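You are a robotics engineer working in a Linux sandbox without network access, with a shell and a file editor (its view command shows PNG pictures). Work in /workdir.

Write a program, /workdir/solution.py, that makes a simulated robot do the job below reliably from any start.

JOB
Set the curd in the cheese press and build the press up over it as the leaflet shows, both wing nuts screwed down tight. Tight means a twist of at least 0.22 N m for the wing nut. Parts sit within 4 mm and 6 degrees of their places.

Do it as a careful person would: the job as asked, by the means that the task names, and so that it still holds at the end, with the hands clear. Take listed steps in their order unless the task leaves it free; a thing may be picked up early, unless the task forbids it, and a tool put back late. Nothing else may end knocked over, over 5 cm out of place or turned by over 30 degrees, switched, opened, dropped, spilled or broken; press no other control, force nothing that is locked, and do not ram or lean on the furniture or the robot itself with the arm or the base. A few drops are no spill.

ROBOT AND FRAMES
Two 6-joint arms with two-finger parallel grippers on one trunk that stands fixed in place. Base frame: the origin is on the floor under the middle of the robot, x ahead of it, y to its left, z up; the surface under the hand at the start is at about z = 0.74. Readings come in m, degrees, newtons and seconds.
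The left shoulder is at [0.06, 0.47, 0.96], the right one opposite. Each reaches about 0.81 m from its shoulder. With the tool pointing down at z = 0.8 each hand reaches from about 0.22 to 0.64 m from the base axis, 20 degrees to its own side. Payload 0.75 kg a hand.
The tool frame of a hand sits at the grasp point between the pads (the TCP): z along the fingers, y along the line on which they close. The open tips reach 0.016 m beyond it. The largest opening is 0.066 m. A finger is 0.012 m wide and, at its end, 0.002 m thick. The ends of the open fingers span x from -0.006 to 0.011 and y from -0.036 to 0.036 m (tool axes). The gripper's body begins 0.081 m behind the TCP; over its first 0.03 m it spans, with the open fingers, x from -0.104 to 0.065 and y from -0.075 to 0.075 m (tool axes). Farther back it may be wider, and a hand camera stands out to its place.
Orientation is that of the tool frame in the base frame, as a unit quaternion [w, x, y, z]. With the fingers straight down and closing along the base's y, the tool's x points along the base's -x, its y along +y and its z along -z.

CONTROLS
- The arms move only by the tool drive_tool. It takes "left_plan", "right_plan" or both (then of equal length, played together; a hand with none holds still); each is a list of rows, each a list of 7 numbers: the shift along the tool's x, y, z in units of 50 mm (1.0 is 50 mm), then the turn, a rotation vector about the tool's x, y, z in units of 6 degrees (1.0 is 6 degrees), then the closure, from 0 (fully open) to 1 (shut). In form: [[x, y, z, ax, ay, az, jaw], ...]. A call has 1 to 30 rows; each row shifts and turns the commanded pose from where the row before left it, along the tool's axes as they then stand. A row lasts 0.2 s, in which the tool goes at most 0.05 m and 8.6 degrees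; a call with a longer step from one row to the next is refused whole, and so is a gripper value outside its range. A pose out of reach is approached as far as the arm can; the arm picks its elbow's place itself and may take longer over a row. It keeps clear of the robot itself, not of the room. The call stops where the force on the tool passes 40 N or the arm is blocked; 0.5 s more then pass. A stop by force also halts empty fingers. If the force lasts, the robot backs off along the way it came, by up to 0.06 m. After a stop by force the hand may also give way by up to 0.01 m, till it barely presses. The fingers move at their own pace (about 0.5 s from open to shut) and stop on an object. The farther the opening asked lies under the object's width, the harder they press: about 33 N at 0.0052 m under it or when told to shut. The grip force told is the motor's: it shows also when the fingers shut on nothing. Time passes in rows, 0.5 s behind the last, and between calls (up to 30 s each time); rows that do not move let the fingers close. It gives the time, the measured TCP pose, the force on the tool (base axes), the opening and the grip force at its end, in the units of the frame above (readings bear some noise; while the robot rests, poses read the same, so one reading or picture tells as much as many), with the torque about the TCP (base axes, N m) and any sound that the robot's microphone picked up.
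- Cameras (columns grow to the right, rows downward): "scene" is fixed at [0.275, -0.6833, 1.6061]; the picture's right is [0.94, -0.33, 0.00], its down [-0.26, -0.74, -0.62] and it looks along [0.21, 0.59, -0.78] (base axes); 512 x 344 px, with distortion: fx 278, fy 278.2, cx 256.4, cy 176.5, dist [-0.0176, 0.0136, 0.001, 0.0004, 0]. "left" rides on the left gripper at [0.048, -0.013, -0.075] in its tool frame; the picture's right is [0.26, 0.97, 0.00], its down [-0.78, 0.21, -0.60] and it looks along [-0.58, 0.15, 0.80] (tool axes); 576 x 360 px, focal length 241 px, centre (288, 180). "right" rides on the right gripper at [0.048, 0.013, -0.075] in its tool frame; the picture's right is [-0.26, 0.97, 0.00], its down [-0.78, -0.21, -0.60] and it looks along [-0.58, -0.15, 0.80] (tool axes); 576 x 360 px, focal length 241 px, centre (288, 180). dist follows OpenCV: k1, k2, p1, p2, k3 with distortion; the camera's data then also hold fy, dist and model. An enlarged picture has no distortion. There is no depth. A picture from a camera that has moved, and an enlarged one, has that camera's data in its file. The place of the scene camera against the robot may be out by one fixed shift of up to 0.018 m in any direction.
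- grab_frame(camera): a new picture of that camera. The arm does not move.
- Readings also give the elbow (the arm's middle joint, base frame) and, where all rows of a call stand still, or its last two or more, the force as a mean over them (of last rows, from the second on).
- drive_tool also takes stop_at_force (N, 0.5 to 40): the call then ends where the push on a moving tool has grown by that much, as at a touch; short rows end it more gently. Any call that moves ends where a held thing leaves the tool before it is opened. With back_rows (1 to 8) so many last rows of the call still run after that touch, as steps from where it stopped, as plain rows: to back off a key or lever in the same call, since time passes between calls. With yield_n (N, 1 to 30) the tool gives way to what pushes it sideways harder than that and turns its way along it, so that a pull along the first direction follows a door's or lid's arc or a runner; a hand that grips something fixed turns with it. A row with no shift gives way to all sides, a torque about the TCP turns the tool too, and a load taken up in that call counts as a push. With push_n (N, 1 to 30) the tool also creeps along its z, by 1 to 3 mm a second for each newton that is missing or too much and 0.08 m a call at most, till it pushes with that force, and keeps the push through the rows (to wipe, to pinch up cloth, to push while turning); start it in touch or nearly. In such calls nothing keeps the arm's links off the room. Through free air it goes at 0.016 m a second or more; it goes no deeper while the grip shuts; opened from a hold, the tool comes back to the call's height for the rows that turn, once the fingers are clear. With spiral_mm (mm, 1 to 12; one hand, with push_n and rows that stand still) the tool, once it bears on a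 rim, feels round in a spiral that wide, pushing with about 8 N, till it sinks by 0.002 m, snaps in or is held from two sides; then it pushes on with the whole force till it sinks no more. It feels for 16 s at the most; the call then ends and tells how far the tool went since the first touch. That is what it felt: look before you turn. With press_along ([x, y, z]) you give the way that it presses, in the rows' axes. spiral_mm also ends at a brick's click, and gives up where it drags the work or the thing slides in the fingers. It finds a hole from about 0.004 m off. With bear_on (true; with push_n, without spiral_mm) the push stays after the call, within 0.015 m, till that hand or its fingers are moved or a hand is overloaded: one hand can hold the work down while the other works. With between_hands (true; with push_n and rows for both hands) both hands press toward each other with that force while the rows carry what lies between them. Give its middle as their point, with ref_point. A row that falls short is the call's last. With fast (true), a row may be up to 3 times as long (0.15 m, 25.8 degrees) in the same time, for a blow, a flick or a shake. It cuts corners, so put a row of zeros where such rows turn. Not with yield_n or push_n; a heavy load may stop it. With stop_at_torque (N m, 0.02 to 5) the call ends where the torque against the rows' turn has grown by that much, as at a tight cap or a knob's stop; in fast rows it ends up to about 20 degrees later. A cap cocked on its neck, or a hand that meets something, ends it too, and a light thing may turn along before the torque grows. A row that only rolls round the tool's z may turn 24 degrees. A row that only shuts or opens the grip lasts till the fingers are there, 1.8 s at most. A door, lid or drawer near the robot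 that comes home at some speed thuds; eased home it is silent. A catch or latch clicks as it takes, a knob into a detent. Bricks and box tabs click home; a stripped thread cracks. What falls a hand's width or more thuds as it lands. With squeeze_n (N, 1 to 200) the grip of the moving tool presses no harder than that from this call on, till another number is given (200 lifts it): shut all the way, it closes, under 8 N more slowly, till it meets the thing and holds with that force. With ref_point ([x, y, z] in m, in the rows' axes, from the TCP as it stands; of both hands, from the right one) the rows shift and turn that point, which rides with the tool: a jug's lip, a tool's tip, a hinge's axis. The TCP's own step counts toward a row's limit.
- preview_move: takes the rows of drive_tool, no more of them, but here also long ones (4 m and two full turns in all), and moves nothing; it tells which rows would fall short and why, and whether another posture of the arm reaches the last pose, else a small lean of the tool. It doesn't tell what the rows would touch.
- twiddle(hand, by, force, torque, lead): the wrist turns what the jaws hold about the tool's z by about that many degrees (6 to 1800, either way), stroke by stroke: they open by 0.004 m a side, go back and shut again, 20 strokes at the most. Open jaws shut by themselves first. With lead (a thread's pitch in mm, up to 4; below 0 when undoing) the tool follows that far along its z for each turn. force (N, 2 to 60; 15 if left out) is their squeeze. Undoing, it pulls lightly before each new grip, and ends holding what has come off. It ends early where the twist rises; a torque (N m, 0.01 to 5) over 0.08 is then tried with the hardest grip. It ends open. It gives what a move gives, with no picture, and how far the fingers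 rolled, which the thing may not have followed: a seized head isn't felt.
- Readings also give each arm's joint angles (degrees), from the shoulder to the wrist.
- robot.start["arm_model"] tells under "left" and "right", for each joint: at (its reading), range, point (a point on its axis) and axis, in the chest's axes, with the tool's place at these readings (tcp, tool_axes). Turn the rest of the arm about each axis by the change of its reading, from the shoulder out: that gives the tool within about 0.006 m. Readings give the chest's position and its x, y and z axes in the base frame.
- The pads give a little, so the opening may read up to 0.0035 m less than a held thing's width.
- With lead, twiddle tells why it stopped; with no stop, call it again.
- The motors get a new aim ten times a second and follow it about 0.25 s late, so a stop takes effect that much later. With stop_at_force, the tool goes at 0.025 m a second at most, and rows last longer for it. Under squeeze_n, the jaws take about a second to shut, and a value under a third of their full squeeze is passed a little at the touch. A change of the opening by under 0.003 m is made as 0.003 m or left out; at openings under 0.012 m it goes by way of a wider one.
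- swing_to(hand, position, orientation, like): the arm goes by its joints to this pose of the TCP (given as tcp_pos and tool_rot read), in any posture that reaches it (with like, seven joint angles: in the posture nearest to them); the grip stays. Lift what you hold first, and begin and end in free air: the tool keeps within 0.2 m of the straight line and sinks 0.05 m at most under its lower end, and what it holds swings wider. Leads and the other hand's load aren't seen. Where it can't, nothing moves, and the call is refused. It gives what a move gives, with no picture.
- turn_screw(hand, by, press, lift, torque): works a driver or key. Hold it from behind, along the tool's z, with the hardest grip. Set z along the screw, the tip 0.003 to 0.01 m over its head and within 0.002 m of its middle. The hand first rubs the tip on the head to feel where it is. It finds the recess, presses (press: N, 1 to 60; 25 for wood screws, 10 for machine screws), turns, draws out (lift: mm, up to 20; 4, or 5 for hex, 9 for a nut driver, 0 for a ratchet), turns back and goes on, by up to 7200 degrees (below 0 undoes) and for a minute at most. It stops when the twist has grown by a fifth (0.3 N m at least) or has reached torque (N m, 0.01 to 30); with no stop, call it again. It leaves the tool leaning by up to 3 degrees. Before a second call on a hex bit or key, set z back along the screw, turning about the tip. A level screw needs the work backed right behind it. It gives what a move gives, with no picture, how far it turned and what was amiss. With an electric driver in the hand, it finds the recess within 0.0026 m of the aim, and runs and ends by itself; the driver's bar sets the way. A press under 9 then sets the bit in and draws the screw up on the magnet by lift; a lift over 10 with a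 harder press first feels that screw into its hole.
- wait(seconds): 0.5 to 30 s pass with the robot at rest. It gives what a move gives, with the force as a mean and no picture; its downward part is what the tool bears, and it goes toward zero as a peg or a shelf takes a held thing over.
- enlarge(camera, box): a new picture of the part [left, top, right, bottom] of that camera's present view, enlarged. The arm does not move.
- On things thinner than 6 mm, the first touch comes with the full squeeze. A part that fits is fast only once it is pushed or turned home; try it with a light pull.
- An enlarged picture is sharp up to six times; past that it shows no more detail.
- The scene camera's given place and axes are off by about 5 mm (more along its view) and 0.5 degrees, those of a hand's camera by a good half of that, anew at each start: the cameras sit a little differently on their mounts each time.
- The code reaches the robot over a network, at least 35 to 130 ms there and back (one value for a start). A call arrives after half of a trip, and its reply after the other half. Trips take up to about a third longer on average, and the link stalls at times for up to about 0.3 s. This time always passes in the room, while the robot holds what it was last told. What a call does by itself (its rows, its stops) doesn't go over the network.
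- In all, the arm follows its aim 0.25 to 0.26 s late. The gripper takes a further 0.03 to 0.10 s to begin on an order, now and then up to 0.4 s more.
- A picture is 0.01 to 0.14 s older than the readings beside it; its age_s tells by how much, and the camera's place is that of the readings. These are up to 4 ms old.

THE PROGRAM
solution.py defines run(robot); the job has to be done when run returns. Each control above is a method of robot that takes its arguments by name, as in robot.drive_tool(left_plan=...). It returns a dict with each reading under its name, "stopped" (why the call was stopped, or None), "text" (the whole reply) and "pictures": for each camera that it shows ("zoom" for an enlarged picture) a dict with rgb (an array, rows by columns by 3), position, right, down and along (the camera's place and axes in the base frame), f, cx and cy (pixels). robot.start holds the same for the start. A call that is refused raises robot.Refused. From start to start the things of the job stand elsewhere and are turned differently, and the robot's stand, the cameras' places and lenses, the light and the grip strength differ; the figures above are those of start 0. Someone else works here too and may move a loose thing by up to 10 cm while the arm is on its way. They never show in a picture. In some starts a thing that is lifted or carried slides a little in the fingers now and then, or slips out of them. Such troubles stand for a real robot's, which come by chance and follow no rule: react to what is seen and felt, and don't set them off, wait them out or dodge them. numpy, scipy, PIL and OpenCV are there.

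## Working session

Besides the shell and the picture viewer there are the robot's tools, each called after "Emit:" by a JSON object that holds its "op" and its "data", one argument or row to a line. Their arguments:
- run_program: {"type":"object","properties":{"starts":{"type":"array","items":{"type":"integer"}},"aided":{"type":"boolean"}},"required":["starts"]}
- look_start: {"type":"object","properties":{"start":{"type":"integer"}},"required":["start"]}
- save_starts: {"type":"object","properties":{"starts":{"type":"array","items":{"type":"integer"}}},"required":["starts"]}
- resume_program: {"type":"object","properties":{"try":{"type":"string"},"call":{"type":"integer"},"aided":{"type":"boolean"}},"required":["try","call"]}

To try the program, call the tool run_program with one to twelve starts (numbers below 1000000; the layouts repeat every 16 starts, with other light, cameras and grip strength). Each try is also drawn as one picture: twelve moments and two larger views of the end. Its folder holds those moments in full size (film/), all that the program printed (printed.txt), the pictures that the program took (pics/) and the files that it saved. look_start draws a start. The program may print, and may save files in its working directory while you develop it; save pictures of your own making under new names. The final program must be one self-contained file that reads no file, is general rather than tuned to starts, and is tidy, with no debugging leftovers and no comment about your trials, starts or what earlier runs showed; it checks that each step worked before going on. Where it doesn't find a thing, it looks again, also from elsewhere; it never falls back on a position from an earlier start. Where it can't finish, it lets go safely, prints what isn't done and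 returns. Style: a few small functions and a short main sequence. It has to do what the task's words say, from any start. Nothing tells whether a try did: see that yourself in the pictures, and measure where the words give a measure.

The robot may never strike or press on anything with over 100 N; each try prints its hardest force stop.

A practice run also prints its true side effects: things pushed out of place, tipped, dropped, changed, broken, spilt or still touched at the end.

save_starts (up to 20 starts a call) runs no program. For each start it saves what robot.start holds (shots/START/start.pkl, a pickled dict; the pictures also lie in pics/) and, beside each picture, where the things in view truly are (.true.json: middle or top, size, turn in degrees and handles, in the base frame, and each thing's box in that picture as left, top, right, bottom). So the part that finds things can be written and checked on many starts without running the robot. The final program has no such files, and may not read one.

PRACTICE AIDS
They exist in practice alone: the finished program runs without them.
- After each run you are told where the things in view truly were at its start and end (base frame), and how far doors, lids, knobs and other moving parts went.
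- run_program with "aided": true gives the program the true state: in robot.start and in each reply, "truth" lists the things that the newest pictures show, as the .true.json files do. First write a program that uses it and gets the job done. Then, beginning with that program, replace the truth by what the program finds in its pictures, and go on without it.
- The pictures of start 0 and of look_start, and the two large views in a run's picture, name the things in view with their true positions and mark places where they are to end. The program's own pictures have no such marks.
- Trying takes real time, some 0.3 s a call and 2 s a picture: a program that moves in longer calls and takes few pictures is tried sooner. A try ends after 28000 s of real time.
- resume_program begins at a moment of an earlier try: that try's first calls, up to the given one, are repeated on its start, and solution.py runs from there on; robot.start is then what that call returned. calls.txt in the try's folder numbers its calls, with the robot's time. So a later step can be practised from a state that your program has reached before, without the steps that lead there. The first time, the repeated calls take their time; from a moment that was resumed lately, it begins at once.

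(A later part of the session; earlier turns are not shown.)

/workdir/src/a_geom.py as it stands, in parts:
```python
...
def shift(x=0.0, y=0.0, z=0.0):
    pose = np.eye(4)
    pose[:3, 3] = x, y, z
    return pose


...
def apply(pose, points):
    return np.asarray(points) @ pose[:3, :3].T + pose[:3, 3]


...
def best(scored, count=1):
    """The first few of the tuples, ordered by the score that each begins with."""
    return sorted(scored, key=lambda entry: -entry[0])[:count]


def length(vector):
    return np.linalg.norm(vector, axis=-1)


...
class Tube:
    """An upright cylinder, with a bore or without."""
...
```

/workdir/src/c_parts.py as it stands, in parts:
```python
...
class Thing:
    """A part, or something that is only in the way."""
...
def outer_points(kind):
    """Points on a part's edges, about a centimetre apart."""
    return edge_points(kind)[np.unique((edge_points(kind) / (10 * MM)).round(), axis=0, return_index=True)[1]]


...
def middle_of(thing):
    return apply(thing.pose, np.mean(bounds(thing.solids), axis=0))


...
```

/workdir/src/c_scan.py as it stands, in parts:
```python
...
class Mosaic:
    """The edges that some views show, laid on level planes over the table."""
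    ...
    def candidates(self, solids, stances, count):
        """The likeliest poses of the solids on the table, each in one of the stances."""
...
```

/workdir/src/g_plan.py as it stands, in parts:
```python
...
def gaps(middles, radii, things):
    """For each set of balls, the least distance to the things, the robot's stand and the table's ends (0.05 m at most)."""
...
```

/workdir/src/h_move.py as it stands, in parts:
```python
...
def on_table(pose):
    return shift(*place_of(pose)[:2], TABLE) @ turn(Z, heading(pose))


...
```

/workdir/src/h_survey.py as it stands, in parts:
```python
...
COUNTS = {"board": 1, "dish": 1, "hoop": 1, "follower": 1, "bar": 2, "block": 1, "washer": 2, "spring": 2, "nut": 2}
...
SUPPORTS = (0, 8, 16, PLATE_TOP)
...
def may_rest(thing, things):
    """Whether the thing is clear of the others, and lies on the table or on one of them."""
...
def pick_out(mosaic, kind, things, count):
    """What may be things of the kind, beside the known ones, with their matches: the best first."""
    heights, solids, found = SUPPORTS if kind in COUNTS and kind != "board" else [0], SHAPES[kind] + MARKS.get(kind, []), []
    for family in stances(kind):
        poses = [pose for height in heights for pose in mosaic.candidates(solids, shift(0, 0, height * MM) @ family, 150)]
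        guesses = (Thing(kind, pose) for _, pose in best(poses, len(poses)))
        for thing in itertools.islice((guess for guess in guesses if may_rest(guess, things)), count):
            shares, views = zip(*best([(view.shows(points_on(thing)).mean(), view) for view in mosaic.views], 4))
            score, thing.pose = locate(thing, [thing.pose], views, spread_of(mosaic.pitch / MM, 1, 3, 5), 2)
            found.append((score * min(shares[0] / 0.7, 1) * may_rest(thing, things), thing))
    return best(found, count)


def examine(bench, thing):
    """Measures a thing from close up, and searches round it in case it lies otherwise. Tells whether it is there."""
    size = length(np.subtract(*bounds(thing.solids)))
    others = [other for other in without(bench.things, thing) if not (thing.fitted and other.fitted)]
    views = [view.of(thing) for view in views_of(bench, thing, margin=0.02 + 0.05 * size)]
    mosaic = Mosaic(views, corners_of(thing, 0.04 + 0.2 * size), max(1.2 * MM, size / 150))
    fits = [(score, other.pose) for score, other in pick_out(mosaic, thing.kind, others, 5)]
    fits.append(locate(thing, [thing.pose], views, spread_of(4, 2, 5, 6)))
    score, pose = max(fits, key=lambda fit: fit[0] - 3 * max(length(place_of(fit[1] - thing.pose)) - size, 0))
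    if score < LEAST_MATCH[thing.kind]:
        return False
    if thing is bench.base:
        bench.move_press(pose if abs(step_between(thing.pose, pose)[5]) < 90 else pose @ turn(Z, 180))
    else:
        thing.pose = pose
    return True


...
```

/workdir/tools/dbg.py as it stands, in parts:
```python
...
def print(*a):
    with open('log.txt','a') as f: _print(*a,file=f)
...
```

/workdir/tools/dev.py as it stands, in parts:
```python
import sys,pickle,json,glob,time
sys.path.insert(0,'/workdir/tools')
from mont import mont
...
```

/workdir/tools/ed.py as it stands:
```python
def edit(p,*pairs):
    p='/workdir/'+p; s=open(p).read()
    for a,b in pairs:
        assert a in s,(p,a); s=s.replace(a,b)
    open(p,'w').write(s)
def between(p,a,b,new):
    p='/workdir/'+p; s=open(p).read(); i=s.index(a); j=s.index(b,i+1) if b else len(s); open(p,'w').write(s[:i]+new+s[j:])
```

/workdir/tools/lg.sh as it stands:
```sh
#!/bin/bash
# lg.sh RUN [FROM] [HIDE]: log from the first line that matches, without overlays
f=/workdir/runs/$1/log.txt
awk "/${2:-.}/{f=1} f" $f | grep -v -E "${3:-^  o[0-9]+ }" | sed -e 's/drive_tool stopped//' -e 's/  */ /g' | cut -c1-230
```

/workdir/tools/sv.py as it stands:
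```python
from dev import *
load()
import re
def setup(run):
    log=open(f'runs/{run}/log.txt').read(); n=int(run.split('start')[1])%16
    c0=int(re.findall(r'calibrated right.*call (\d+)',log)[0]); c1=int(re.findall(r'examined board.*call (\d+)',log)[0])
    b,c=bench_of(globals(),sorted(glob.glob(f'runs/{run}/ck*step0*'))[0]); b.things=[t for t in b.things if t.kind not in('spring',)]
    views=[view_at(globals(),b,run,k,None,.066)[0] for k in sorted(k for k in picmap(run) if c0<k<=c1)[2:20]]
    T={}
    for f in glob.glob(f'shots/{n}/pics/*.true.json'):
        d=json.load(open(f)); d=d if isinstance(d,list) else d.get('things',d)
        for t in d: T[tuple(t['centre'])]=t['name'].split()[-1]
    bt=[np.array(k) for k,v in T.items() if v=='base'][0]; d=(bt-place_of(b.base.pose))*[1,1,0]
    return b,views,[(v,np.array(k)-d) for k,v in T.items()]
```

View /workdir/pics/m.png

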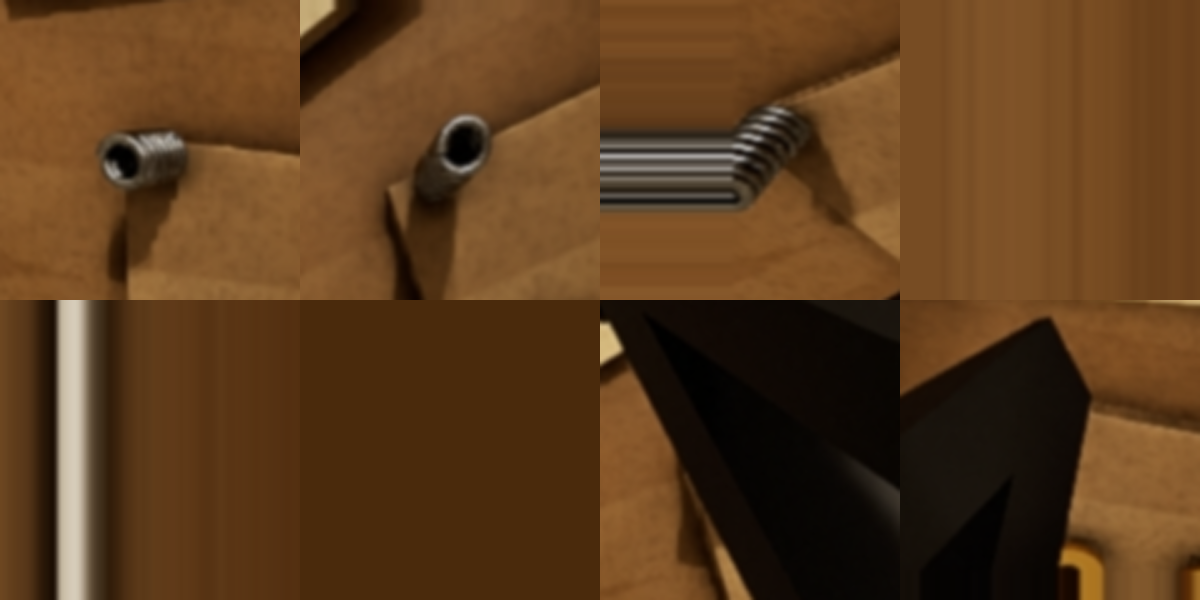

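```bash
cd /workdir && cat > tools/h10.py <<'EOF'
from sv import *
for run,extra in(('028_start6',[[.549,.091,.76]]),('028_start5',[]),('028_start1',[])):
  b,views,T=setup(run); m=Mosaic(views,TABLE_TOP,2*MM)
  for p in [p for k,p in T if k=='spring']+[np.array(e) for e in extra]:
    for name,solids in(('both',SHAPES['spring']+MARKS['spring']),('plain',SHAPES['spring']),('top',[Tube(8.8,2,38,5.5,rims=(1,))]),('top40',[Tube(8.8,2,40,5.5,rims=(1,))])):
        poses=[pose for h in SUPPORTS for pose in m.candidates(solids,shift(0,0,h*MM)@[np.eye(4)],150)]
        L=[(s,Thing('spring',q)) for s,q in best(poses,999)]; L=[(s,t) for s,t in L if may_rest(t,b.things)]
        print(run,p.round(3),name,[(k,round(s,2)) for k,(s,t) in enumerate(L) if length(middle_of(t)-p)<.012][:3],'top',np.round([s for s,t in L[:14:3]],2),[round(s,2) for s,q in poses if length(middle_of(Thing('spring',q))-p)<.012])
EOF
OMP_NUM_THREADS=1 python3 tools/h10.py
```

```text
028_start6 [ 0.418 -0.377  0.768] both [] top [0.22 0.18 0.18 0.16 0.15] [np.float32(0.18), np.float32(0.23), np.float32(0.21)]
028_start6 [ 0.418 -0.377  0.768] plain [] top [0.31 0.19 0.17 0.16 0.15] [np.float32(0.24), np.float32(0.37), np.float32(0.2)]
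028_start6 [ 0.418 -0.377  0.768] top [] top [0.33 0.26 0.24 0.22 0.19] [np.float32(0.25), np.float32(0.41), np.float32(0.24)]
028_start6 [ 0.418 -0.377  0.768] top40 [] top [0.33 0.25 0.24 0.22 0.19] [np.float32(0.31), np.float32(0.39), np.float32(0.2)]
028_start6 [0.549 0.091 0.76 ] both [(1, np.float32(0.2))] top [0.22 0.18 0.18 0.16 0.15] [np.float32(0.2), np.float32(0.18)]
028_start6 [0.549 0.091 0.76 ] plain [(0, np.float32(0.31))] top [0.31 0.19 0.17 0.16 0.15] [np.float32(0.31), np.float32(0.27)]
028_start6 [0.549 0.091 0.76 ] top [(0, np.float32(0.33))] top [0.33 0.26 0.24 0.22 0.19] [np.float32(0.33), np.float32(0.28)]
028_start6 [0.549 0.091 0.76 ] top40 [(0, np.float32(0.33))] top [0.33 0.25 0.24 0.22 0.19] [np.float32(0.33), np.float32(0.27)]
028_start5 [0.241 0.005 0.76 ] both [(13, np.float32(0.14))] top [0.26 0.23 0.2  0.18 0.16] [np.float32(0.14)]
028_start5 [0.241 0.005 0.76 ] plain [(111, np.float32(0.09))] top [0.38 0.22 0.19 0.18 0.16] [np.float32(0.09)]
028_start5 [0.241 0.005 0.76 ] top [] top [0.4  0.24 0.22 0.21 0.21] []
028_start5 [0.241 0.005 0.76 ] top40 [] top [0.42 0.24 0.22 0.21 0.21] []
028_start5 [ 0.552 -0.265  0.76 ] both [(3, np.float32(0.23))] top [0.26 0.23 0.2  0.18 0.16] [np.float32(0.23), np.float32(0.22)]
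028_start5 [ 0.552 -0.265  0.76 ] plain [(0, np.float32(0.38))] top [0.38 0.22 0.19 0.18 0.16] [np.float32(0.38), np.float32(0.27)]
028_start5 [ 0.552 -0.265  0.76 ] top [(0, np.float32(0.4))] top [0.4  0.24 0.22 0.21 0.21] [np.float32(0.4), np.float32(0.29)]
028_start5 [ 0.552 -0.265  0.76 ] top40 [(0, np.float32(0.42))] top [0.42 0.24 0.22 0.21 0.21] [np.float32(0.42), np.float32(0.23)]
028_start1 [ 0.538 -0.059  0.76 ] both [(3, np.float32(0.17))] top [0.18 0.17 0.16 0.15 0.15] [np.float32(0.17), np.float32(0.13)]
028_start1 [ 0.538 -0.059  0.76 ] plain [(1, np.float32(0.28))] top [0.28 0.17 0.16 0.15 0.15] [np.float32(0.28), np.float32(0.12)]
028_start1 [ 0.538 -0.059  0.76 ] top [(1, np.float32(0.3))] top [0.31 0.2  0.19 0.18 0.18] [np.float32(0.3), np.float32(0.11)]
028_start1 [ 0.538 -0.059  0.76 ] top40 [(0, np.float32(0.31))] top [0.31 0.22 0.19 0.18 0.18] [np.float32(0.31), np.float32(0.11)]
028_start1 [ 0.521 -0.022  0.76 ] both [(7, np.float32(0.16))] top [0.18 0.17 0.16 0.15 0.15] [np.float32(0.16), np.float32(0.12)]
028_start1 [ 0.521 -0.022  0.76 ] plain [(0, np.float32(0.28))] top [0.28 0.17 0.16 0.15 0.15] [np.float32(0.28), np.float32(0.11), np.float32(0.1)]
028_start1 [ 0.521 -0.022  0.76 ] top [(0, np.float32(0.31))] top [0.31 0.2  0.19 0.18 0.18] [np.float32(0.31), np.float32(0.12)]
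028_start1 [ 0.521 -0.022  0.76 ] top40 [(1, np.float32(0.29))] top [0.31 0.22 0.19 0.18 0.18] [np.float32(0.29), np.float32(0.15)]
```

```bash
cd /workdir && cat > tools/h10.py <<'EOF'
from sv import *
b,views,T=setup('028_start6')
t=Thing('spring',shift(.4208,-.3772,TABLE+.008)); things=b.things
points = apply(t.pose, outer_points(t.kind))
underside = points[points[:, 2] < points[:, 2].min() + 3 * MM]
underside = np.r_[underside, [underside.mean(0)]] - 3 * MM * Z
print(underside, gaps(underside,0,things), gaps(points,0,things), b.all('board')[0].pose, may_rest(t,things))
EOF
OMP_NUM_THREADS=1 python3 tools/h10.py
```

```text
[[ 0.4141 -0.3829  0.747 ]
 [ 0.4125 -0.3742  0.747 ]
 [ 0.4141 -0.3715  0.747 ]
 [ 0.4164 -0.3848  0.747 ]
 [ 0.4247 -0.3733  0.747 ]
 [ 0.4252 -0.3696  0.747 ]
 [ 0.4275 -0.3829  0.747 ]
 [ 0.4296 -0.3772  0.747 ]
 [ 0.4275 -0.3715  0.747 ]
 [ 0.4213 -0.3764  0.747 ]] 0.0013211577620485596 0.004287131679830643 [[ 0.0027  1.      0.0052  0.4666]
 [-0.9999  0.0027 -0.0126 -0.2818]
 [-0.0126 -0.0052  0.9999  0.7386]
 [ 0.      0.      0.      1.    ]] False
```

```bash
cd /workdir && cat > /tmp/e1.py <<'EOF'
import sys; sys.path.insert(0,'/workdir/tools')
from ed import *
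edit('src/h_survey.py',
('''    heights, solids, found = SUPPORTS if kind in COUNTS and kind != "board" else [0], SHAPES[kind] + MARKS.get(kind, []), []''',
'''    heights, found = SUPPORTS if kind in COUNTS and kind != "board" else [0], []'''),
('mosaic.candidates(solids, shift(0, 0, height','mosaic.candidates(SHAPES[kind], shift(0, 0, height'),
('[underside.mean(0)]] - 3 * MM * Z','[underside.mean(0)]] - 4 * MM * Z'),
('''    else:
        thing.pose = pose
    return True''','''    else:
        thing.pose = on_table(pose) if thing.kind == "board" else pose
    return True'''))
EOF
python3 /tmp/e1.py && OMP_NUM_THREADS=1 timeout 550 python3 tools/h6.py 028_start1,028_start5,028_start6 spring,nut,block; tools/lg.sh 028_start1 "PLAN nut" | head -80
```

```text
028_start1 mosaic 1s
  block 0.56*3 0.49 0.40 0.38 0.37 0.34 0.33*88 0.32 0.31 0.30 0.30 0.29 0.28 0.24 8s
  spring 0.32*1 0.30*2 0.29 0.25 0.25 0.23 0.22 0.21 0.19 0.18 0.18 0.18 0.17 0.13 7s
  nut 0.58*87 0.53*90 0.32 0.31 0.27 0.27 0.26 0.25 0.25 0.25 0.24 0.22 0.20 0.20 12s
028_start5 mosaic 1s
  block 0.69*0 0.49 0.40 0.38 0.36 0.34 0.33*89 0.32 0.28 0.26 0.23 0.23 0.22 0.22 8s
  spring 0.33*2 0.32 0.32 0.27 0.27 0.25 0.23 0.17 0.16 0.15 0.11 0.10 0.07 0.05 7s
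  nut 0.63*89 0.54*88 0.37 0.34 0.30 0.29 0.28 0.26 0.26 0.26 0.23 0.23 0.20 0.19*2 12s
028_start6 mosaic 1s
  block 0.66*0 0.37 0.37 0.31 0.30 0.28 0.26 0.25 0.25 0.25*91 0.24 0.22 0.21 0.19 9s
  spring 0.41*3 0.36 0.36 0.28 0.24 0.21 0.20 0.20 0.19 0.18 0.18 0.17 0.17 0.15 7s
  nut 0.66*88 0.38 0.36 0.36 0.32*90 0.32 0.30 0.30 0.28 0.20 0.19*0 0.19 0.18 0.18 12s
PLAN nut [ 377. -288. 17.] tilt 90 yaw -0 right lean 40 [11. 0. 22.] final call 902
TROUBLE the nut is not where it was call 905 in ['persist', 'fit_part', 'take', 'lost']
 examined base True [389. -68. 0.] tilt 0 yaw 95 moved [ 1. -1. 0.] call 911
 examined nut True [ 426. -499. 15.] tilt 91 yaw 68 moved [-2. -4. -2.] call 919
SURVEY errors leaflet 28, board 0, nut 2, nut 1 call 919 t 1788
PLAN nut [ 428. -499. 9.] tilt 90 yaw 106 right lean 80 [12. 0. 14.] final call 919
TROUBLE the nut is not where it was call 922 in ['persist', 'fit_part', 'take', 'lost']
 examined base True [388. -68. 0.] tilt 0 yaw 95 moved [-1. 1. 0.] call 927
 examined nut True [ 373. -289. 16.] tilt 90 yaw 10 moved [-1. -1. -1.] call 935
SURVEY errors leaflet 28, board 1, nut 1, nut 1 call 935 t 1832
PLAN nut [ 373. -289. 16.] tilt 90 yaw 10 right lean 50 [-7. 0. 26.] final call 935
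 mouth [ 0.05 -1.63 -0.24] q [ 49. 31. 72. 39. 38. -54.]
 sink 228.2 [ 0.2 -0.1 0.05 -0.11 0.05] F [0.6 1.5 4.2] m 0.66 o266 call 956
 sink 223.3 [ 0.12 -0.43 -0.24 -0.01 -0.07] F [1.1 0.6 6.1] m 0.59 o267 call 958
 sighted nut foot 225.3 [ 95.7 0.6 225.1] tilt 0.9 o271
 TRUTH [0.392, -0.069] -86.0 washer[-96, 0, 213]/0 washer[94, -1, 213]/0 nut[-95, 0, 223]/0 t 1883
PLAN nut [ 426. -499. 15.] tilt 91 yaw 68 right lean 80 [12. 0. 14.] final call 968
TROUBLE the nut was missed by the fingers call 983 in ['persist', 'fit_part', 'take', 'lost']
 examined base True [388. -68. 0.] tilt 0 yaw 94 moved [-1. 0. -0.] call 988
 examined nut True [ 439. -495. 9.] tilt 90 yaw -144 moved [-0. -0. 0.] call 996
SURVEY errors leaflet ?, board ?, nut 18 call 996 t 1943
PLAN nut [ 439. -495. 9.] tilt 90 yaw -144 right lean 90 [18. -4. 6.] via [ 0.52 -0.47 0.75] call 996
 examined nut True [ 518. -470. 9.] tilt 89 yaw -3 moved [-2. 0. 1.] call 1016
PLAN nut [ 518. -470. 9.] tilt 89 yaw -3 right lean 90 [18. -4. 6.] via [ 0.52 -0.47 0.75] call 1016
 examined nut True [ 517. -470. 9.] tilt 89 yaw -2 moved [-3. -0. 1.] call 1037
PLAN nut [ 517. -470. 9.] tilt 89 yaw -2 right lean 90 [17. -6. 6.] via [ 0.52 -0.47 0.75] call 1037
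 examined nut True [ 522. -470. 9.] tilt 88 yaw -179 moved [ 2. -0. 0.] call 1056
PLAN nut [ 522. -470. 9.] tilt 88 yaw -179 right lean 90 [18. -4. 6.] via [ 0.52 -0.47 0.75] call 1056
 examined nut True [ 522. -469. 9.] tilt 90 yaw -0 moved [2. 1. 0.] call 1076
PLAN nut [ 522. -469. 9.] tilt 90 yaw -0 right lean 90 [18. -4. 6.] via [ 0.52 -0.47 0.75] call 1076
 examined nut True [ 519. -470. 9.] tilt 90 yaw -3 moved [-1. 0. 1.] call 1096
TROUBLE the nut does not come to lie so that it can be taken to its place call 1096 in ['run', 'persist', 'fit_part']
 examined base True [389. -68. 0.] tilt 0 yaw 94 moved [0. 0. 0.] call 1102
SURVEY errors leaflet ?, board ?, nut 103 call 1102 t 2137
PLAN nut [ 519. -470. 9.] tilt 90 yaw -3 right lean 90 [17. -6. 6.] via [ 0.52 -0.47 0.75] call 1102
 examined nut True [ 519. -470. 9.] tilt 90 yaw -1 moved [-1. -1. 0.] call 1128
PLAN nut [ 519. -470. 9.] tilt 90 yaw -1 right lean 90 [17. -6. 6.] via [ 0.52 -0.47 0.75] call 1128
 examined nut True [ 518. -469. 9.] tilt 89 yaw -3 moved [-2. 0. 0.] call 1151
PLAN nut [ 518. -469. 9.] tilt 89 yaw -3 right lean 90 [18. -4. 6.] via [ 0.52 -0.47 0.75] call 1151
 examined nut True [ 518. -470. 9.] tilt 87 yaw 165 moved [-2. -0. 1.] call 1175
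PLAN nut [ 518. -470. 9.] tilt 87 yaw 165 right lean 40 [-6. 0. 29.] final call 1175
TROUBLE the nut was missed by the fingers call 1188 in ['persist', 'fit_part', 'take', 'lost']
 examined base True [388. -68. 0.] tilt 0 yaw 95 moved [-0. 0. 0.] call 1193
 examined nut True [ 515. -467. 8.] tilt 90 yaw -37 moved [ 1. -0. -0.] call 1201
SURVEY errors leaflet ?, board ?, nut 95 call 1201 t 2290
PLAN nut [ 515. -467. 8.] tilt 90 yaw -37 right lean 90 [18. -4. 6.] via [ 0.52 -0.47 0.75] call 1201
 examined nut True [ 518. -470. 9.] tilt 90 yaw -179 moved [-2. 0. 1.] call 1221
PLAN nut [ 518. -470. 9.] tilt 90 yaw -179 right lean 90 [18. -4. 6.] via [ 0.52 -0.47 0.75] call 1221
 examined nut True [ 520. -470. 9.] tilt 88 yaw -6 moved [0. 0. 0.] call 1242
PLAN nut [ 520. -470. 9.] tilt 88 yaw -6 right lean 90 [18. -4. 6.] via [ 0.52 -0.47 0.75] call 1242
 examined nut True [ 517. -470. 9.] tilt 90 yaw -3 moved [-3. -0. 0.] call 1263
PLAN nut [ 517. -470. 9.] tilt 90 yaw -3 right lean 90 [17. -6. 6.] via [ 0.52 -0.47 0.75] call 1263
 examined nut True [ 523. -471. 9.] tilt 91 yaw -8 moved [ 3. -1. 0.] call 1286
PLAN nut [ 523. -471. 9.] tilt 91 yaw -8 right lean 90 [18. -4. 6.] via [ 0.52 -0.47 0.75] call 1286
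 examined nut True [ 518. -470. 9.] tilt 89 yaw 177 moved [-2. 0. 0.] call 1307
TROUBLE the nut does not come to lie so that it can be taken to its place call 1307 in ['run', 'persist', 'fit_part']
 examined base True [389. -67. 0.] tilt 0 yaw 94 moved [1. 0. 0.] call 1312
SURVEY errors leaflet ?, board ?, nut 102 call 1312 t 2458
PLAN nut [ 518. -470. 9.] tilt 89 yaw 177 right lean 90 [18. -4. 6.] via [ 0.52 -0.47 0.75] call 1312
 examined nut True [ 519. -470. 8.] tilt 88 yaw 174 moved [-1. -0. -0.] call 1336
PLAN nut [ 519. -470. 8.] tilt 88 yaw 174 right lean 90 [18. -4. 6.] via [ 0.52 -0.47 0.75] call 1336
 examined nut True [ 518. -470. 9.] tilt 90 yaw -1 moved [-2. -0. 0.] call 1358
PLAN nut [ 518. -470. 9.] tilt 90 yaw -1 right lean 90 [18. -4. 6.] via [ 0.52 -0.47 0.75] call 1358
 examined nut True [ 519. -470. 9.] tilt 90 yaw -2 moved [-1. -1. 1.] call 1378
PLAN nut [ 519. -470. 9.] tilt 90 yaw -2 right lean 90 [17. -6. 6.] via [ 0.52 -0.47 0.75] call 1378
 examined nut True [ 519. -469. 8.] tilt 90 yaw 179 moved [-1. 1. 0.] call 1401
PLAN nut [ 519. -469. 8.] tilt 90 yaw 179 right lean 90 [18. -4. 6.] via [ 0.52 -0.47 0.75] call 1401
 examined nut True [ 517. -470. 9.] tilt 88 yaw -6 moved [-3. -0. 0.] call 1422
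TROUBLE the nut does not come to lie so that it can be taken to its place call 1422 in ['run', 'persist', 'fit_part']
 examined base True [388. -68. 0.] tilt 0 yaw 94 moved [-0. -1. 0.] call 1427
SURVEY errors leaflet ?, board ?, nut 102 call 1427 t 2619
PLAN nut [ 517. -470. 9.] tilt 88 yaw -6 right lean 90 [18. -4. 6.] via [ 0.52 -0.47 0.75] call 1427
 examined nut True [ 519. -471. 8.] tilt 88 yaw 173 moved [-1. -1. 0.] call 1447
PLAN nut [ 519. -471. 8.] tilt 88 yaw 173 right lean 90 [18. -4. 6.] via [ 0.52 -0.47 0.75] call 1447
 examined nut True [ 520. -469. 8.] tilt 88 yaw 174 moved [-0. 1. 0.] call 1468
PLAN nut [ 520. -469. 8.] tilt 88 yaw 174 right lean 90 [18. -4. 6.] via [ 0.52 -0.47 0.75] call 1468
 examined nut True [ 518. -470. 9.] tilt 89 yaw 176 moved [-2. -0. 0.] call 1489
PLAN nut [ 518. -470. 9.] tilt 89 yaw 176 right lean 90 [18. -4. 6.] via [ 0.52 -0.47 0.75] call 1489
 examined nut True [ 519. -471. 9.] tilt 89 yaw -1 moved [-1. -1. 1.] call 1511
PLAN nut [ 519. -471. 9.] tilt 89 yaw -1 right lean 90 [17. -6. 6.] via [ 0.52 -0.47 0.75] call 1511
```

```bash
cd /workdir && tools/lg.sh 028_start1 "PLAN dish" | awk '/PLAN nut/{exit} {print}' | head -120
```

```text
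PLAN dish [268. 182. 1.] tilt 0 yaw 0 left lean 10 [ 5. 68. 23.] final call 223
 mouth [ 0.46 0.04 -0.01] q [ -63. 68. 33. -2. 77. -142.]
 sink 32.7 [ 1.25 -1.15 0.34 -0.4 0.13] F [-0.4 0.3 4. ] m 0.52 o38 call 249
 sink 29.5 [ 0.65 -1.38 -1.07 -0.18 0.44] F [ 8.4 -16.7 -4.2] m 0.50 o39 call 251
 sink 28.7 [ 0.65 -1.22 -0.32 -0.08 0.15] F [-8.2 15.7 2. ] m 0.51 o40 call 253
 sighted dish foot 26.2 [-0.7 -1.5 25.7] tilt 0.4 o44
 TRUTH [0.392, -0.069] -86.0 dish[0, 1, 26]/0 t 619
PLAN hoop [584. 69. 2.] tilt 0 yaw 0 left lean 20 [ 1. 47. 73.] final call 263
 mouth [-0.05 0.03 0.05] q [-64. 65. 30. 20. 82. -86.]
 sink 32.8 [-0.5 -2.31 -0.65 -0.26 -0.34] F [-4.7 7.5 0.7] m 0.59 o50 call 284
 sink 32.8 [-0.15 -2.27 -0.57 -0.38 -0.21] F [-2.4 0.9 1.9] m 0.59 o51 call 286
 sink 31.9 [ 0.53 -0.23 0.03 -0.98 -0.15] F [ 4.5 -10.5 3.2] m 0.57 o52 call 290
 sighted hoop foot 30.5 [-0.3 -2.5 30.1] tilt 0.4 o56
 TRUTH [0.392, -0.069] -86.0 dish[0, 1, 26]/0 hoop[0, 2, 30]/0 t 691
PLAN follower [370. 335. 2.] tilt 1 yaw -0 left lean 20 [ 0. 0. 33.] final call 300
TROUBLE the follower is not where it was call 304 in ['persist', 'fit_part', 'take', 'lost']
 examined base True [389. -68. 0.] tilt 0 yaw 94 moved [ 1. -0. 0.] call 310
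 examined follower True [309. 260. 2.] tilt 0 yaw -0 moved [-0. 1. 2.] call 319
SURVEY errors leaflet 44, board 1, bar 2, bar 1, block 1, washer 1, washer 2, spring 1, nut 2, nut 1, spring 324, follower 97 call 319 t 728
PLAN follower [309. 260. 2.] tilt 0 yaw -0 left lean 20 [ 0. 0. 33.] final call 319
 mouth [-2.1 1.37 -0.03] q [-59. 59. 37. 2. 64. -4.]
 sink 98.7 [ 1.3 -1.2 -0.54 -0.43 0.07] F [-0.3 0.7 2.4] m 0.57 o67 call 342
 sink 89.3 [ 0.39 0.83 0.1 -0.13 0.04] F [-7.9 14.4 -1. ] m 0.46 o68 call 344
 sink 81.2 [ 0.97 -0.6 0.1 -0.09 0.07] F [-0.7 2. 1.9] m 0.38 o69 call 346
 sighted follower foot 79.8 [-0.9 -3. 79. ] tilt 1.0 o73
 TRUTH [0.392, -0.069] -86.0 dish[0, 1, 26]/0 hoop[-1, 2, 30]/0 follower[0, 3, 78]/0 t 786
PLAN block [228. 357. -1.] tilt 1 yaw -0 left lean 20 [ 1. 0. 43.] final call 357
 mouth [-0.89 -0.51 0.14] q [-59. 62. 28. 1. 71. -4.]
 sink 102.8 [-1.03 2.55 4.77 3.36 -0.15] F [-4.2 8.8 1.3] m 0.71 o79 call 384
 sink 93.8 [ 0.42 1.33 -0.2 -0.32 -0.44] F [ 9.9 -16.1 -1.6] m 0.72 o80 call 386
 sighted block foot 92.9 [-2.6 -3.6 92.8] tilt 0.4 o84
 TRUTH [0.392, -0.069] -86.0 hoop[-1, 2, 30]/0 follower[0, 3, 78]/0 block[1, 3, 92]/0 t 845
PLAN bar [ 222. -276. 1.] tilt 0 yaw 87 right lean 10 [ 4. -2. 20.] via [ 0.54 -0.44 0.74] call 397
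 examined bar True [ 541. -440. 0.] tilt 0 yaw 61 moved [ 1. -0. 0.] call 420
PLAN bar [ 282. -360. 0.] tilt 0 yaw 91 right lean 0 [ 4. 0. 20.] final call 420
 mouth [0.01 0.34 0.13] q [ 51. 49. 31. -0. 101. -43.]
 sink 231.8 [ 0.15 -0.16 0.49 -0.21 0.12] F [ 8. 11.1 3.2] m 0.78 o95 call 439
 sink 230.8 [ 0.15 -0.61 0.35 -0.19 0.12] F [10.1 13.1 2.5] m 0.78 o96 call 442
 sink 225.7 [ 0.38 -0.15 0.09 -0.27 0. ] F [0.9 0.1 3.3] m 0.78 o97 call 444
 sink 220.2 [ 0.42 -0.26 0.11 -0.11 0.12] F [2.6 3.6 3.2] m 0.78 o98 call 446
 sink 214.7 [ 0.5 -0.61 -0.06 -0.11 0.17] F [2.5 4. 2.3] m 0.73 o99 call 448
 sink 208.9 [ 0.36 -0.44 -0.16 -0.02 0.22] F [-3. -4.6 0. ] m 0.72 o100 call 450
 sink 207.2 [ 1.01 0.1 0.46 -0.15 0.21] F [6.7 9.1 9. ] m 0.71 o101 call 452
 sink 207.5 [ 0.28 -0.23 0.58 -0.12 0.16] F [ 5.1 7.1 10.3] m 0.71 o102 call 455
 sink 207.5 [ 0.33 -0.24 0.58 -0.6 0.14] F [ 6.6 7.3 11.6] m 0.69 o103 call 457
 sink 206.4 [-0.33 -0.22 0.06 -0.21 -0.16] F [2.1 1.9 3.8] m 0.69 o104 call 460
 sink 202.2 [-0.05 -0.31 0.07 -0.21 -0.19] F [0.8 0.7 3.9] m 0.69 o105 call 462
 sink 197.6 [-0.09 -0.33 0. -0.12 -0.13] F [0.9 1. 4.2] m 0.67 o106 call 464
 sink 192.6 [-0.09 -0.31 0.1 -0.11 -0.01] F [2.1 0.3 3.9] m 0.66 o107 call 466
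 sink 187.5 [-0.24 -0.33 0.13 -0.34 -0.23] F [1.3 0.4 3.2] m 0.67 o108 call 468
 sink 180.7 [-0.89 -0.9 -0.08 0.06 -0.11] F [-4.4 -6.6 -1.1] m 0.70 o109 call 470
 sink 176.5 [ 0.01 -0.35 -0.17 -0.19 0.03] F [1.7 0.2 3.3] m 0.66 o110 call 472
 sink 171.3 [-0.53 -0.32 -0.1 -0.11 0.14] F [2.2 1.4 3.2] m 0.67 o111 call 474
 sink 167.0 [-0.14 -0.22 -0.11 -0.11 0.09] F [ 1.4 -0.9 3.7] m 0.67 o112 call 476
 sink 160.5 [-0.75 -0.53 -0.13 -0.12 0.02] F [2.6 3.1 2.9] m 0.68 o113 call 478
 sink 156.7 [-0.25 -0.63 -0.15 -0.13 -0.01] F [ 0.8 -0.5 2.7] m 0.66 o114 call 480
 sink 153.2 [-0.15 -0.24 -0.17 -0.14 -0.05] F [1.4 0.6 3. ] m 0.68 o115 call 482
 sink 148.9 [-0.14 -0.22 -0.11 -0.23 -0.1 ] F [1. 2.1 2.2] m 0.69 o116 call 484
 sink 145.0 [-0.18 -0.45 -0.22 -0.17 -0.15] F [0.5 0.8 2.6] m 0.68 o117 call 486
 sighted bar foot 138.1 [ 0.5 -0.3 137.8] tilt 0.9 o121
 TRUTH [0.392, -0.069] -86.0 follower[0, 3, 78]/0 block[1, 3, 92]/0 bar[-1, 0, 137]/0 t 984
PLAN spring [539. -59. -0.] tilt 0 yaw 0 right lean 20 [ 0. 0. 38.] final call 495
 mouth [-0.25 -1.85 -0.04] q [56. 49. 30. 3. 81. -8.]
 sink 230.1 [ 1.46 1.34 1.3 -0.36 -0.19] F [ 9.8 16.6 4.3] m 0.54 o127 call 514
 sink 227.0 [ 0.83 1.23 1.42 -0.67 0.14] F [ -6.9 -11.2 -2.9] m 0.56 o128 call 516
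 sink 222.1 [ 2.12 2.58 8.15 -3.99 0.16] F [ -8.4 -14.4 -4.6] m 0.57 o129 call 518
TROUBLE the right arm cannot go straight there call 518 in ['persist', 'fit_part', 'seat', 'glide']
 examined spring True [260. -2. -0.] tilt 3 yaw 60 moved [-0. -2. -0.] call 535
 examined base True [389. -68. 0.] tilt 0 yaw 95 moved [ 0. -1. 0.] call 540
SURVEY errors leaflet 28, board 1, bar 2, washer 1, washer 2, spring 261, nut 2, nut 1, spring 324 call 540 t 1059
PLAN spring [260. -2. -0.] tilt 3 yaw 60 left lean 10 [ 2. 0. 38.] final call 540
 mouth [0.32 0.09 0.02] q [-54. 46. 34. 0. 90. 1.]
 sink 227.9 [-0.15 -0.81 -0.2 -0.12 -0.13] F [ 8.4 -12.1 3.4] m 0.54 o140 call 564
 sink 221.6 [-0.78 -0.3 -0.06 0.11 -0.11] F [ 2.4 -2.2 1.5] m 0.56 o141 call 566
 sink 212.0 [-0.8 0.05 -0.12 -0.05 -0.04] F [ 9.8 -14.5 2.4] m 0.59 o142 call 568
 sink 205.3 [-0.35 -0.42 -0.03 -0.01 -0.01] F [ 1.8 -1.4 3. ] m 0.57 o143 call 570
 sink 198.5 [ 0.5 -1.37 -1.08 -0.8 0.02] F [ 4.8 -7.2 3.1] m 0.57 o144 call 572
 sink 192.0 [-0.8 -0.26 0.38 0.37 -0.03] F [-7.4 10.7 -2.9] m 0.58 o145 call 574
 sink 185.0 [ 0.44 -1.49 -2.31 -1.61 -0.04] F [ 9.9 -13.3 1.4] m 0.53 o146 call 576
 sink 180.0 [-1.15 -0.33 1.23 0.94 -0.08] F [-7.6 11. -1.9] m 0.54 o147 call 578
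 sink 173.5 [-0.52 -1.23 -1.54 -0.99 0.04] F [ 9.6 -13.3 0.6] m 0.51 o148 call 580
 sink 167.8 [-0.69 -0.17 0.87 0.7 -0.02] F [-8.2 9.3 -2.4] m 0.55 o149 call 582
 sink 160.6 [ 0.09 -1.13 -1.6 -1.19 -0.01] F [ 9.7 -14.3 -0.5] m 0.52 o150 call 584
 sighted spring foot 155.5 [ 96.3 -0.5 155.4] tilt 1.0 o154
 TRUTH [0.392, -0.069] -86.0 block[1, 3, 92]/0 bar[-1, 0, 135]/1 spring[-96, 0, 154]/1 t 1132
PLAN spring [ 259. -255. 15.] tilt 89 yaw -1 right lean 50 [-5. 0. 37.] final call 593
TROUBLE the spring is not where it was call 597 in ['persist', 'fit_part', 'take', 'lost']
 examined base True [389. -68. 0.] tilt 0 yaw 94 moved [1. 1. 0.] call 602
 examined spring False [ 394. -295. 25.] tilt 89 yaw -168 moved [0. 0. 0.] call 610
 examined spring False [ 377. -299. 23.] tilt 61 yaw -167 moved [0. 0. 0.] call 614
 examined spring True [ 410. -296. 17.] tilt 90 yaw -1 moved [ 51. -48. 2.] call 622
SURVEY errors leaflet ?, board ?, bar 2, washer 1, washer 2, nut 2, nut 1, spring 303 call 622 t 1212
PLAN spring [ 410. -296. 17.] tilt 90 yaw -1 right lean 80 [10. 0. 26.] final call 622
TROUBLE the spring is not where it was call 625 in ['persist', 'fit_part', 'take', 'lost']
 examined base True [389. -68. 0.] tilt 0 yaw 94 moved [-0. -0. 0.] call 630
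 examined spring False [ 464. -404. 15.] tilt 65 yaw -84 moved [0. 0. 0.] call 638
 examined spring False [ 376. -351. 9.] tilt 91 yaw -82 moved [0. 0. 0.] call 642
 examined spring False [ 371. -292. 25.] tilt 90 yaw -12 moved [0. 0. 0.] call 646
 examined spring False [ 418. -497. 23.] tilt 63 yaw 86 moved [0. 0. 0.] call 650
 examined spring True [521. -22. -1.] tilt 0 yaw 0 moved [-2. -0. -1.] call 697
SURVEY errors leaflet ?, board ?, bar 2, washer 1, washer 2, nut 2, nut 1, spring 0 call 697 t 1383
PLAN spring [521. -22. -1.] tilt 0 yaw 0 right lean 30 [-1. 0. 38.] final call 697
 mouth [-0.76 0.16 0.01] q [ 41. 11. 90. 6. 49. -11.]
 sink 230.9 [ 1.39 1.3 0.31 -0.36 0.13] F [-0.4 -1.4 6.6] m 0.57 o182 call 717
 sink 228.4 [ 2.88 2.16 0.64 -0.77 -0.03] F [2.9 2.8 4.1] m 0.56 o183 call 719
 sink 223.4 [ 2.68 2.08 0.64 -0.45 -0.15] F [ 0.2 -0.3 0.1] m 0.57 o184 call 721
 sink 220.3 [ 2.14 1.22 -1.77 1.27 -0.08] F [3.2 2.8 3.8] m 0.52 o185 call 723
 sink 216.3 [ 2.3 1.65 -0.68 0.74 -0.35] F [7.2 8. 0.3] m 0.49 o186 call 725
 sink 211.6 [ 2.58 2.78 0.72 -0.46 -0.34] F [7.2 7.2 1.4] m 0.45 o187 call 727
 sink 205.1 [ 3.27 3.21 1.53 -1.15 -0.32] F [1.2 2.3 3.6] m 0.49 o188 call 729
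 sink 200.0 [ 2.89 2.46 -0.41 0.52 -0.23] F [-3.8 -4.1 -0.9] m 0.55 o189 call 731
 sink 195.4 [ 3.73 4.41 3.14 -2.42 -0.46] F [3.8 5.2 4.6] m 0.48 o190 call 733
 sink 189.6 [ 2.69 2.67 -0.11 0.07 -0.49] F [-4.3 -5.3 -1.6] m 0.49 o191 call 735
 sink 182.4 [ 3.48 3.67 0.02 0.01 -0.23] F [-0.8 1.9 3.3] m 0.49 o192 call 737
 sink 177.4 [ 3.73 3.44 0.18 -0.06 -0.36] F [0. 0.4 3.8] m 0.51 o193 call 739
 sink 171.8 [ 3. 2.58 0.55 -0.42 -0.58] F [0.7 2.8 3.9] m 0.55 o194 call 741
 sink 167.5 [ 2.93 2.8 0.3 -0.14 -0.63] F [-1.6 -1.1 2.2] m 0.53 o195 call 743
 sink 162.2 [ 2.77 2.77 0.23 -0.07 -0.56] F [0.6 1.6 3.2] m 0.51 o196 call 745
 sighted spring foot 153.7 [-95.9 0.4 153.6] tilt 0.5 o200
 TRUTH [0.392, -0.069] -86.0 bar[-1, 0, 137]/0 spring[-95, 0, 155]/0 spring[94, -1, 155]/0 t 1479
```

```bash
cd /workdir && tools/lg.sh 028_start1 "PLAN dish" | awk '/PLAN nut/{exit} {print}' | tail -n +121 | head -70; cat tools/x8.py; cat tools/x9.py
```

```text
PLAN bar [ 541. -440. 0.] tilt 0 yaw 61 right lean 0 [ 4. 0. 20.] final call 754
 mouth [ 0.05 -0.54 -0.13] q [ 51. 48. 32. -0. 99. -43.]
 sink 236.1 [ 0.44 1.24 1.32 -0.6 0.15] F [10.2 12.1 7.8] m 0.56 o206 call 775
 sink 234.8 [ 1.7 -0.13 1.68 -0.55 -0.27] F [ 9.9 12.6 7.2] m 0.79 o207 call 779
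 sink 227.3 [-0.41 -0.21 0.24 -0.17 -0.19] F [4.3 3.9 2.2] m 0.80 o208 call 782
 sink 221.4 [ 0.2 -0.16 0.2 -0.24 -0.14] F [5.9 6.8 2.5] m 0.78 o209 call 784
 sink 217.5 [ 0.09 -0.17 0.22 -0.23 -0. ] F [5.2 6.9 0.4] m 0.73 o210 call 786
 sink 212.5 [ 0.26 -0.13 0.33 -0.22 -0.03] F [6.7 6.6 3.5] m 0.72 o211 call 788
 sink 207.3 [ 0.27 -0.15 0.41 -0.36 -0.21] F [-0.6 -3. 3.9] m 0.70 o212 call 790
 sink 207.3 [ 0.45 -0.14 0.43 -0.92 -0.1 ] F [ 5.9 8.1 12.9] m 0.68 o213 call 792
 sink 207.2 [ 0.52 -0.28 0.34 -0.19 -0.06] F [ 7.4 7.9 11.2] m 0.69 o214 call 795
 sink 207.3 [ 0.54 -0.21 0.38 -0.59 -0.04] F [ 8. 10. 9.9] m 0.69 o215 call 797
 sink 207.2 [ 0.39 -0.2 0.05 -0.43 -0.03] F [ 9.5 12.4 3.3] m 0.70 o216 call 800
 sink 207.3 [ 0.55 -0.09 0.35 -0.66 -0.05] F [ 8.9 11.6 8. ] m 0.70 o217 call 802
 sink 207.1 [-0.31 -0.03 0.28 -0.17 -0.03] F [10.9 12.8 4.4] m 0.69 o218 call 805
 sink 207.1 [-0.19 -0. 0.29 -0.57 -0.03] F [-5.2 -7.5 6.2] m 0.69 o219 call 807
 sink 204.7 [-0.51 -0.08 -0.04 -0.1 0.42] F [2.3 2. 3.1] m 0.68 o220 call 810
 sink 198.2 [-0.85 -1.06 0.13 -0.41 0.41] F [ 8.8 11.2 -0.8] m 0.67 o221 call 812
 sighted bar foot 196.0 [ -0.2 0.8 195.2] tilt 0.6 o225
 TRUTH [0.392, -0.069] -86.0 spring[-95, 0, 155]/0 spring[94, -1, 155]/0 bar[-1, -1, 195]/0 t 1592
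PLAN washer [ 446. -360. 16.] tilt 1 yaw -0 right lean 20 [ 8. 0. 12.] final call 822
 mouth [-0.12 -0.33 0.07] q [ 52. 50. 35. 15. 79. 137.]
 sink 227.1 [ 0.83 -0.12 0.39 -0.05 -0.22] F [11. 14.9 2.7] m 0.81 o231 call 843
 sink 220.5 [ 0.69 0.05 0.33 -0.15 -0.12] F [1.8 1.1 2.9] m 0.76 o232 call 845
 sink 217.1 [ 1. 0.46 0.61 -0.28 -0.27] F [1.5 1.2 6.5] m 0.75 o233 call 847
 sighted washer foot 213.4 [ 94.5 0.3 213.3] tilt 0.6 o237
 TRUTH [0.392, -0.069] -86.0 spring[-95, 0, 155]/0 bar[1, 0, 195]/0 washer[-94, 0, 213]/0 t 1658
PLAN washer [ 453. -415. 16.] tilt 1 yaw 0 right lean 0 [ 4. 0. 14.] final call 857
 mouth [-0.37 0.93 -0.01] q [ 43. 32. 61. -1. 87. -51.]
 sink 234.2 [ 2.45 1.37 0.34 -0.68 -0.05] F [ 0.9 0.1 13.6] m 0.70 o243 call 883
 sink 226.5 [-0.07 -0.6 -0.21 -0.14 -0.03] F [2.1 1.1 3.1] m 0.77 o244 call 888
 sink 220.3 [-0.61 0.25 0.06 -0.13 0.15] F [6.2 6.1 3.3] m 0.79 o245 call 890
 sink 217.2 [-0.48 -0.28 0.22 -0.28 0.12] F [1. 3.1 7. ] m 0.78 o246 call 892
 sighted washer foot 214.0 [-95.4 0.5 213.8] tilt 0.6 o250
 TRUTH [0.392, -0.069] -86.0 bar[-1, -1, 195]/0 washer[-96, 0, 213]/0 washer[94, -1, 213]/0 t 1740
def ERROR(a): return np.eye(4)
def run(robot):
    robot=Spy(robot); bench,extra=restore(robot); arm=bench.arms[1]
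    nut=[t for t in bench.things if t.kind=='nut' and t.fitted][0]
    arm.grip(.055)
    def tool(h): return shift(*place_of(nut.pose))@turn(Z,h)@shift(0,0,.007)@turn(Y,180)@shift(-.0027,0,-.016)
    def start(): return min((heading(nut.pose)+70+a for a in(0,180)),key=lambda h:abs(angles_for(arm.shoulder,tool(h))[5]+110))
    go(bench,arm,shift(0,0,.03)@tool(start()))
    def see():
        v=look(bench,arm,corners_of(nut.solids,nut.pose,.01),nut,bench.base)
        s,P=best([locate(nut.solids,nut.pose@turn(Z,a),[v],spread_of(.7,2,.3,8)) for a in(0,)])[0]; nut.pose=shift(*place_of(P))@turn(Z,heading(P)); print('  nut z %.1f heading %.1f'%((P[2,3]-TABLE)*1e3,heading(P)))
    see(); arm.settle(shift(0,0,.015)@tool(start()))
    for k in range(20):
        h=start(); arm.drive([angles_for(arm.shoulder,tool(h))],.03); arm.settle(tool(h),1.2*MM)
        arm.grip(.024); q0=arm.angles
        ok=arm.glide([tool(h-a) for a in np.linspace(0,214,8)[1:]],learn=0,stop_at_torque=.15)
        turned=arm.angles[5]-q0[5]; print(k,'turned %.1f'%turned,'torque',arm.torque,'force',arm.force,'opening',arm.opening,'lag %.2f'%(arm.aim[5]-arm.readings[5]))
        if not ok:
            for j in range(40):
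                a=arm.aim.copy(); a[5]+=1.5; arm.send([(a,arm.closure)]*3); print('    more %.1f lag %.2f'%(arm.angles[5]-q0[5],arm.aim[5]-arm.readings[5]),'torque',arm.torque,'force',arm.force,'opening',arm.opening)
                if abs(arm.torque[2])>1.6: break
            turned=arm.angles[5]-q0[5]
        nut.pose=nut.pose@turn(Z,34-turned)
        arm.grip(.055); see()
        if not ok: break
    arm.glide([shift(0,0,.04)@arm.pose]); park(bench,arm); report(robot)
def run(robot):
    robot=Spy(robot); bench=Bench(robot); LOG=[]
    for arm in bench.arms:
        arm.drive([angles_for(arm.shoulder,shift(0,0,max(0,1.06-arm.pose[2,3]))@arm.pose)],.03); park(bench,arm)
    arm=bench.arms[1]; T0=shift(.38,-.12,1.06)@turn(Y,165)
    arm.drive(angles_for(arm.shoulder,np.array([T0])),.03)
    def do(tag,d,rows=1):
        a=arm.aim; arm.send([(a+np.array(d)*(i+1)/rows,0.) for i in range(rows)]); LOG.append(dict(tag=tag,aim=arm.aim.copy(),q=arm.readings,raw=[arm.reply['right_'+k] for k in('tcp_pos','tool_rot','joint angles','force','torque')]))
    do('0',np.zeros(6))
    for j in(0,1,2,4):
        for s,n in((1,14),(-1,20),(1,6)):
            for i in range(n): do('j%d'%j,np.eye(6)[j]*s*.12)
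    for i in range(6): do('rest',np.zeros(6))
    for rows in(1,6):
        for i in range(8): do('flip%d'%rows,np.array([1,2,1,0,1,0])*(-1)**i*1.2,rows)
    pickle.dump(LOG,open('log.pkl','wb'))
```

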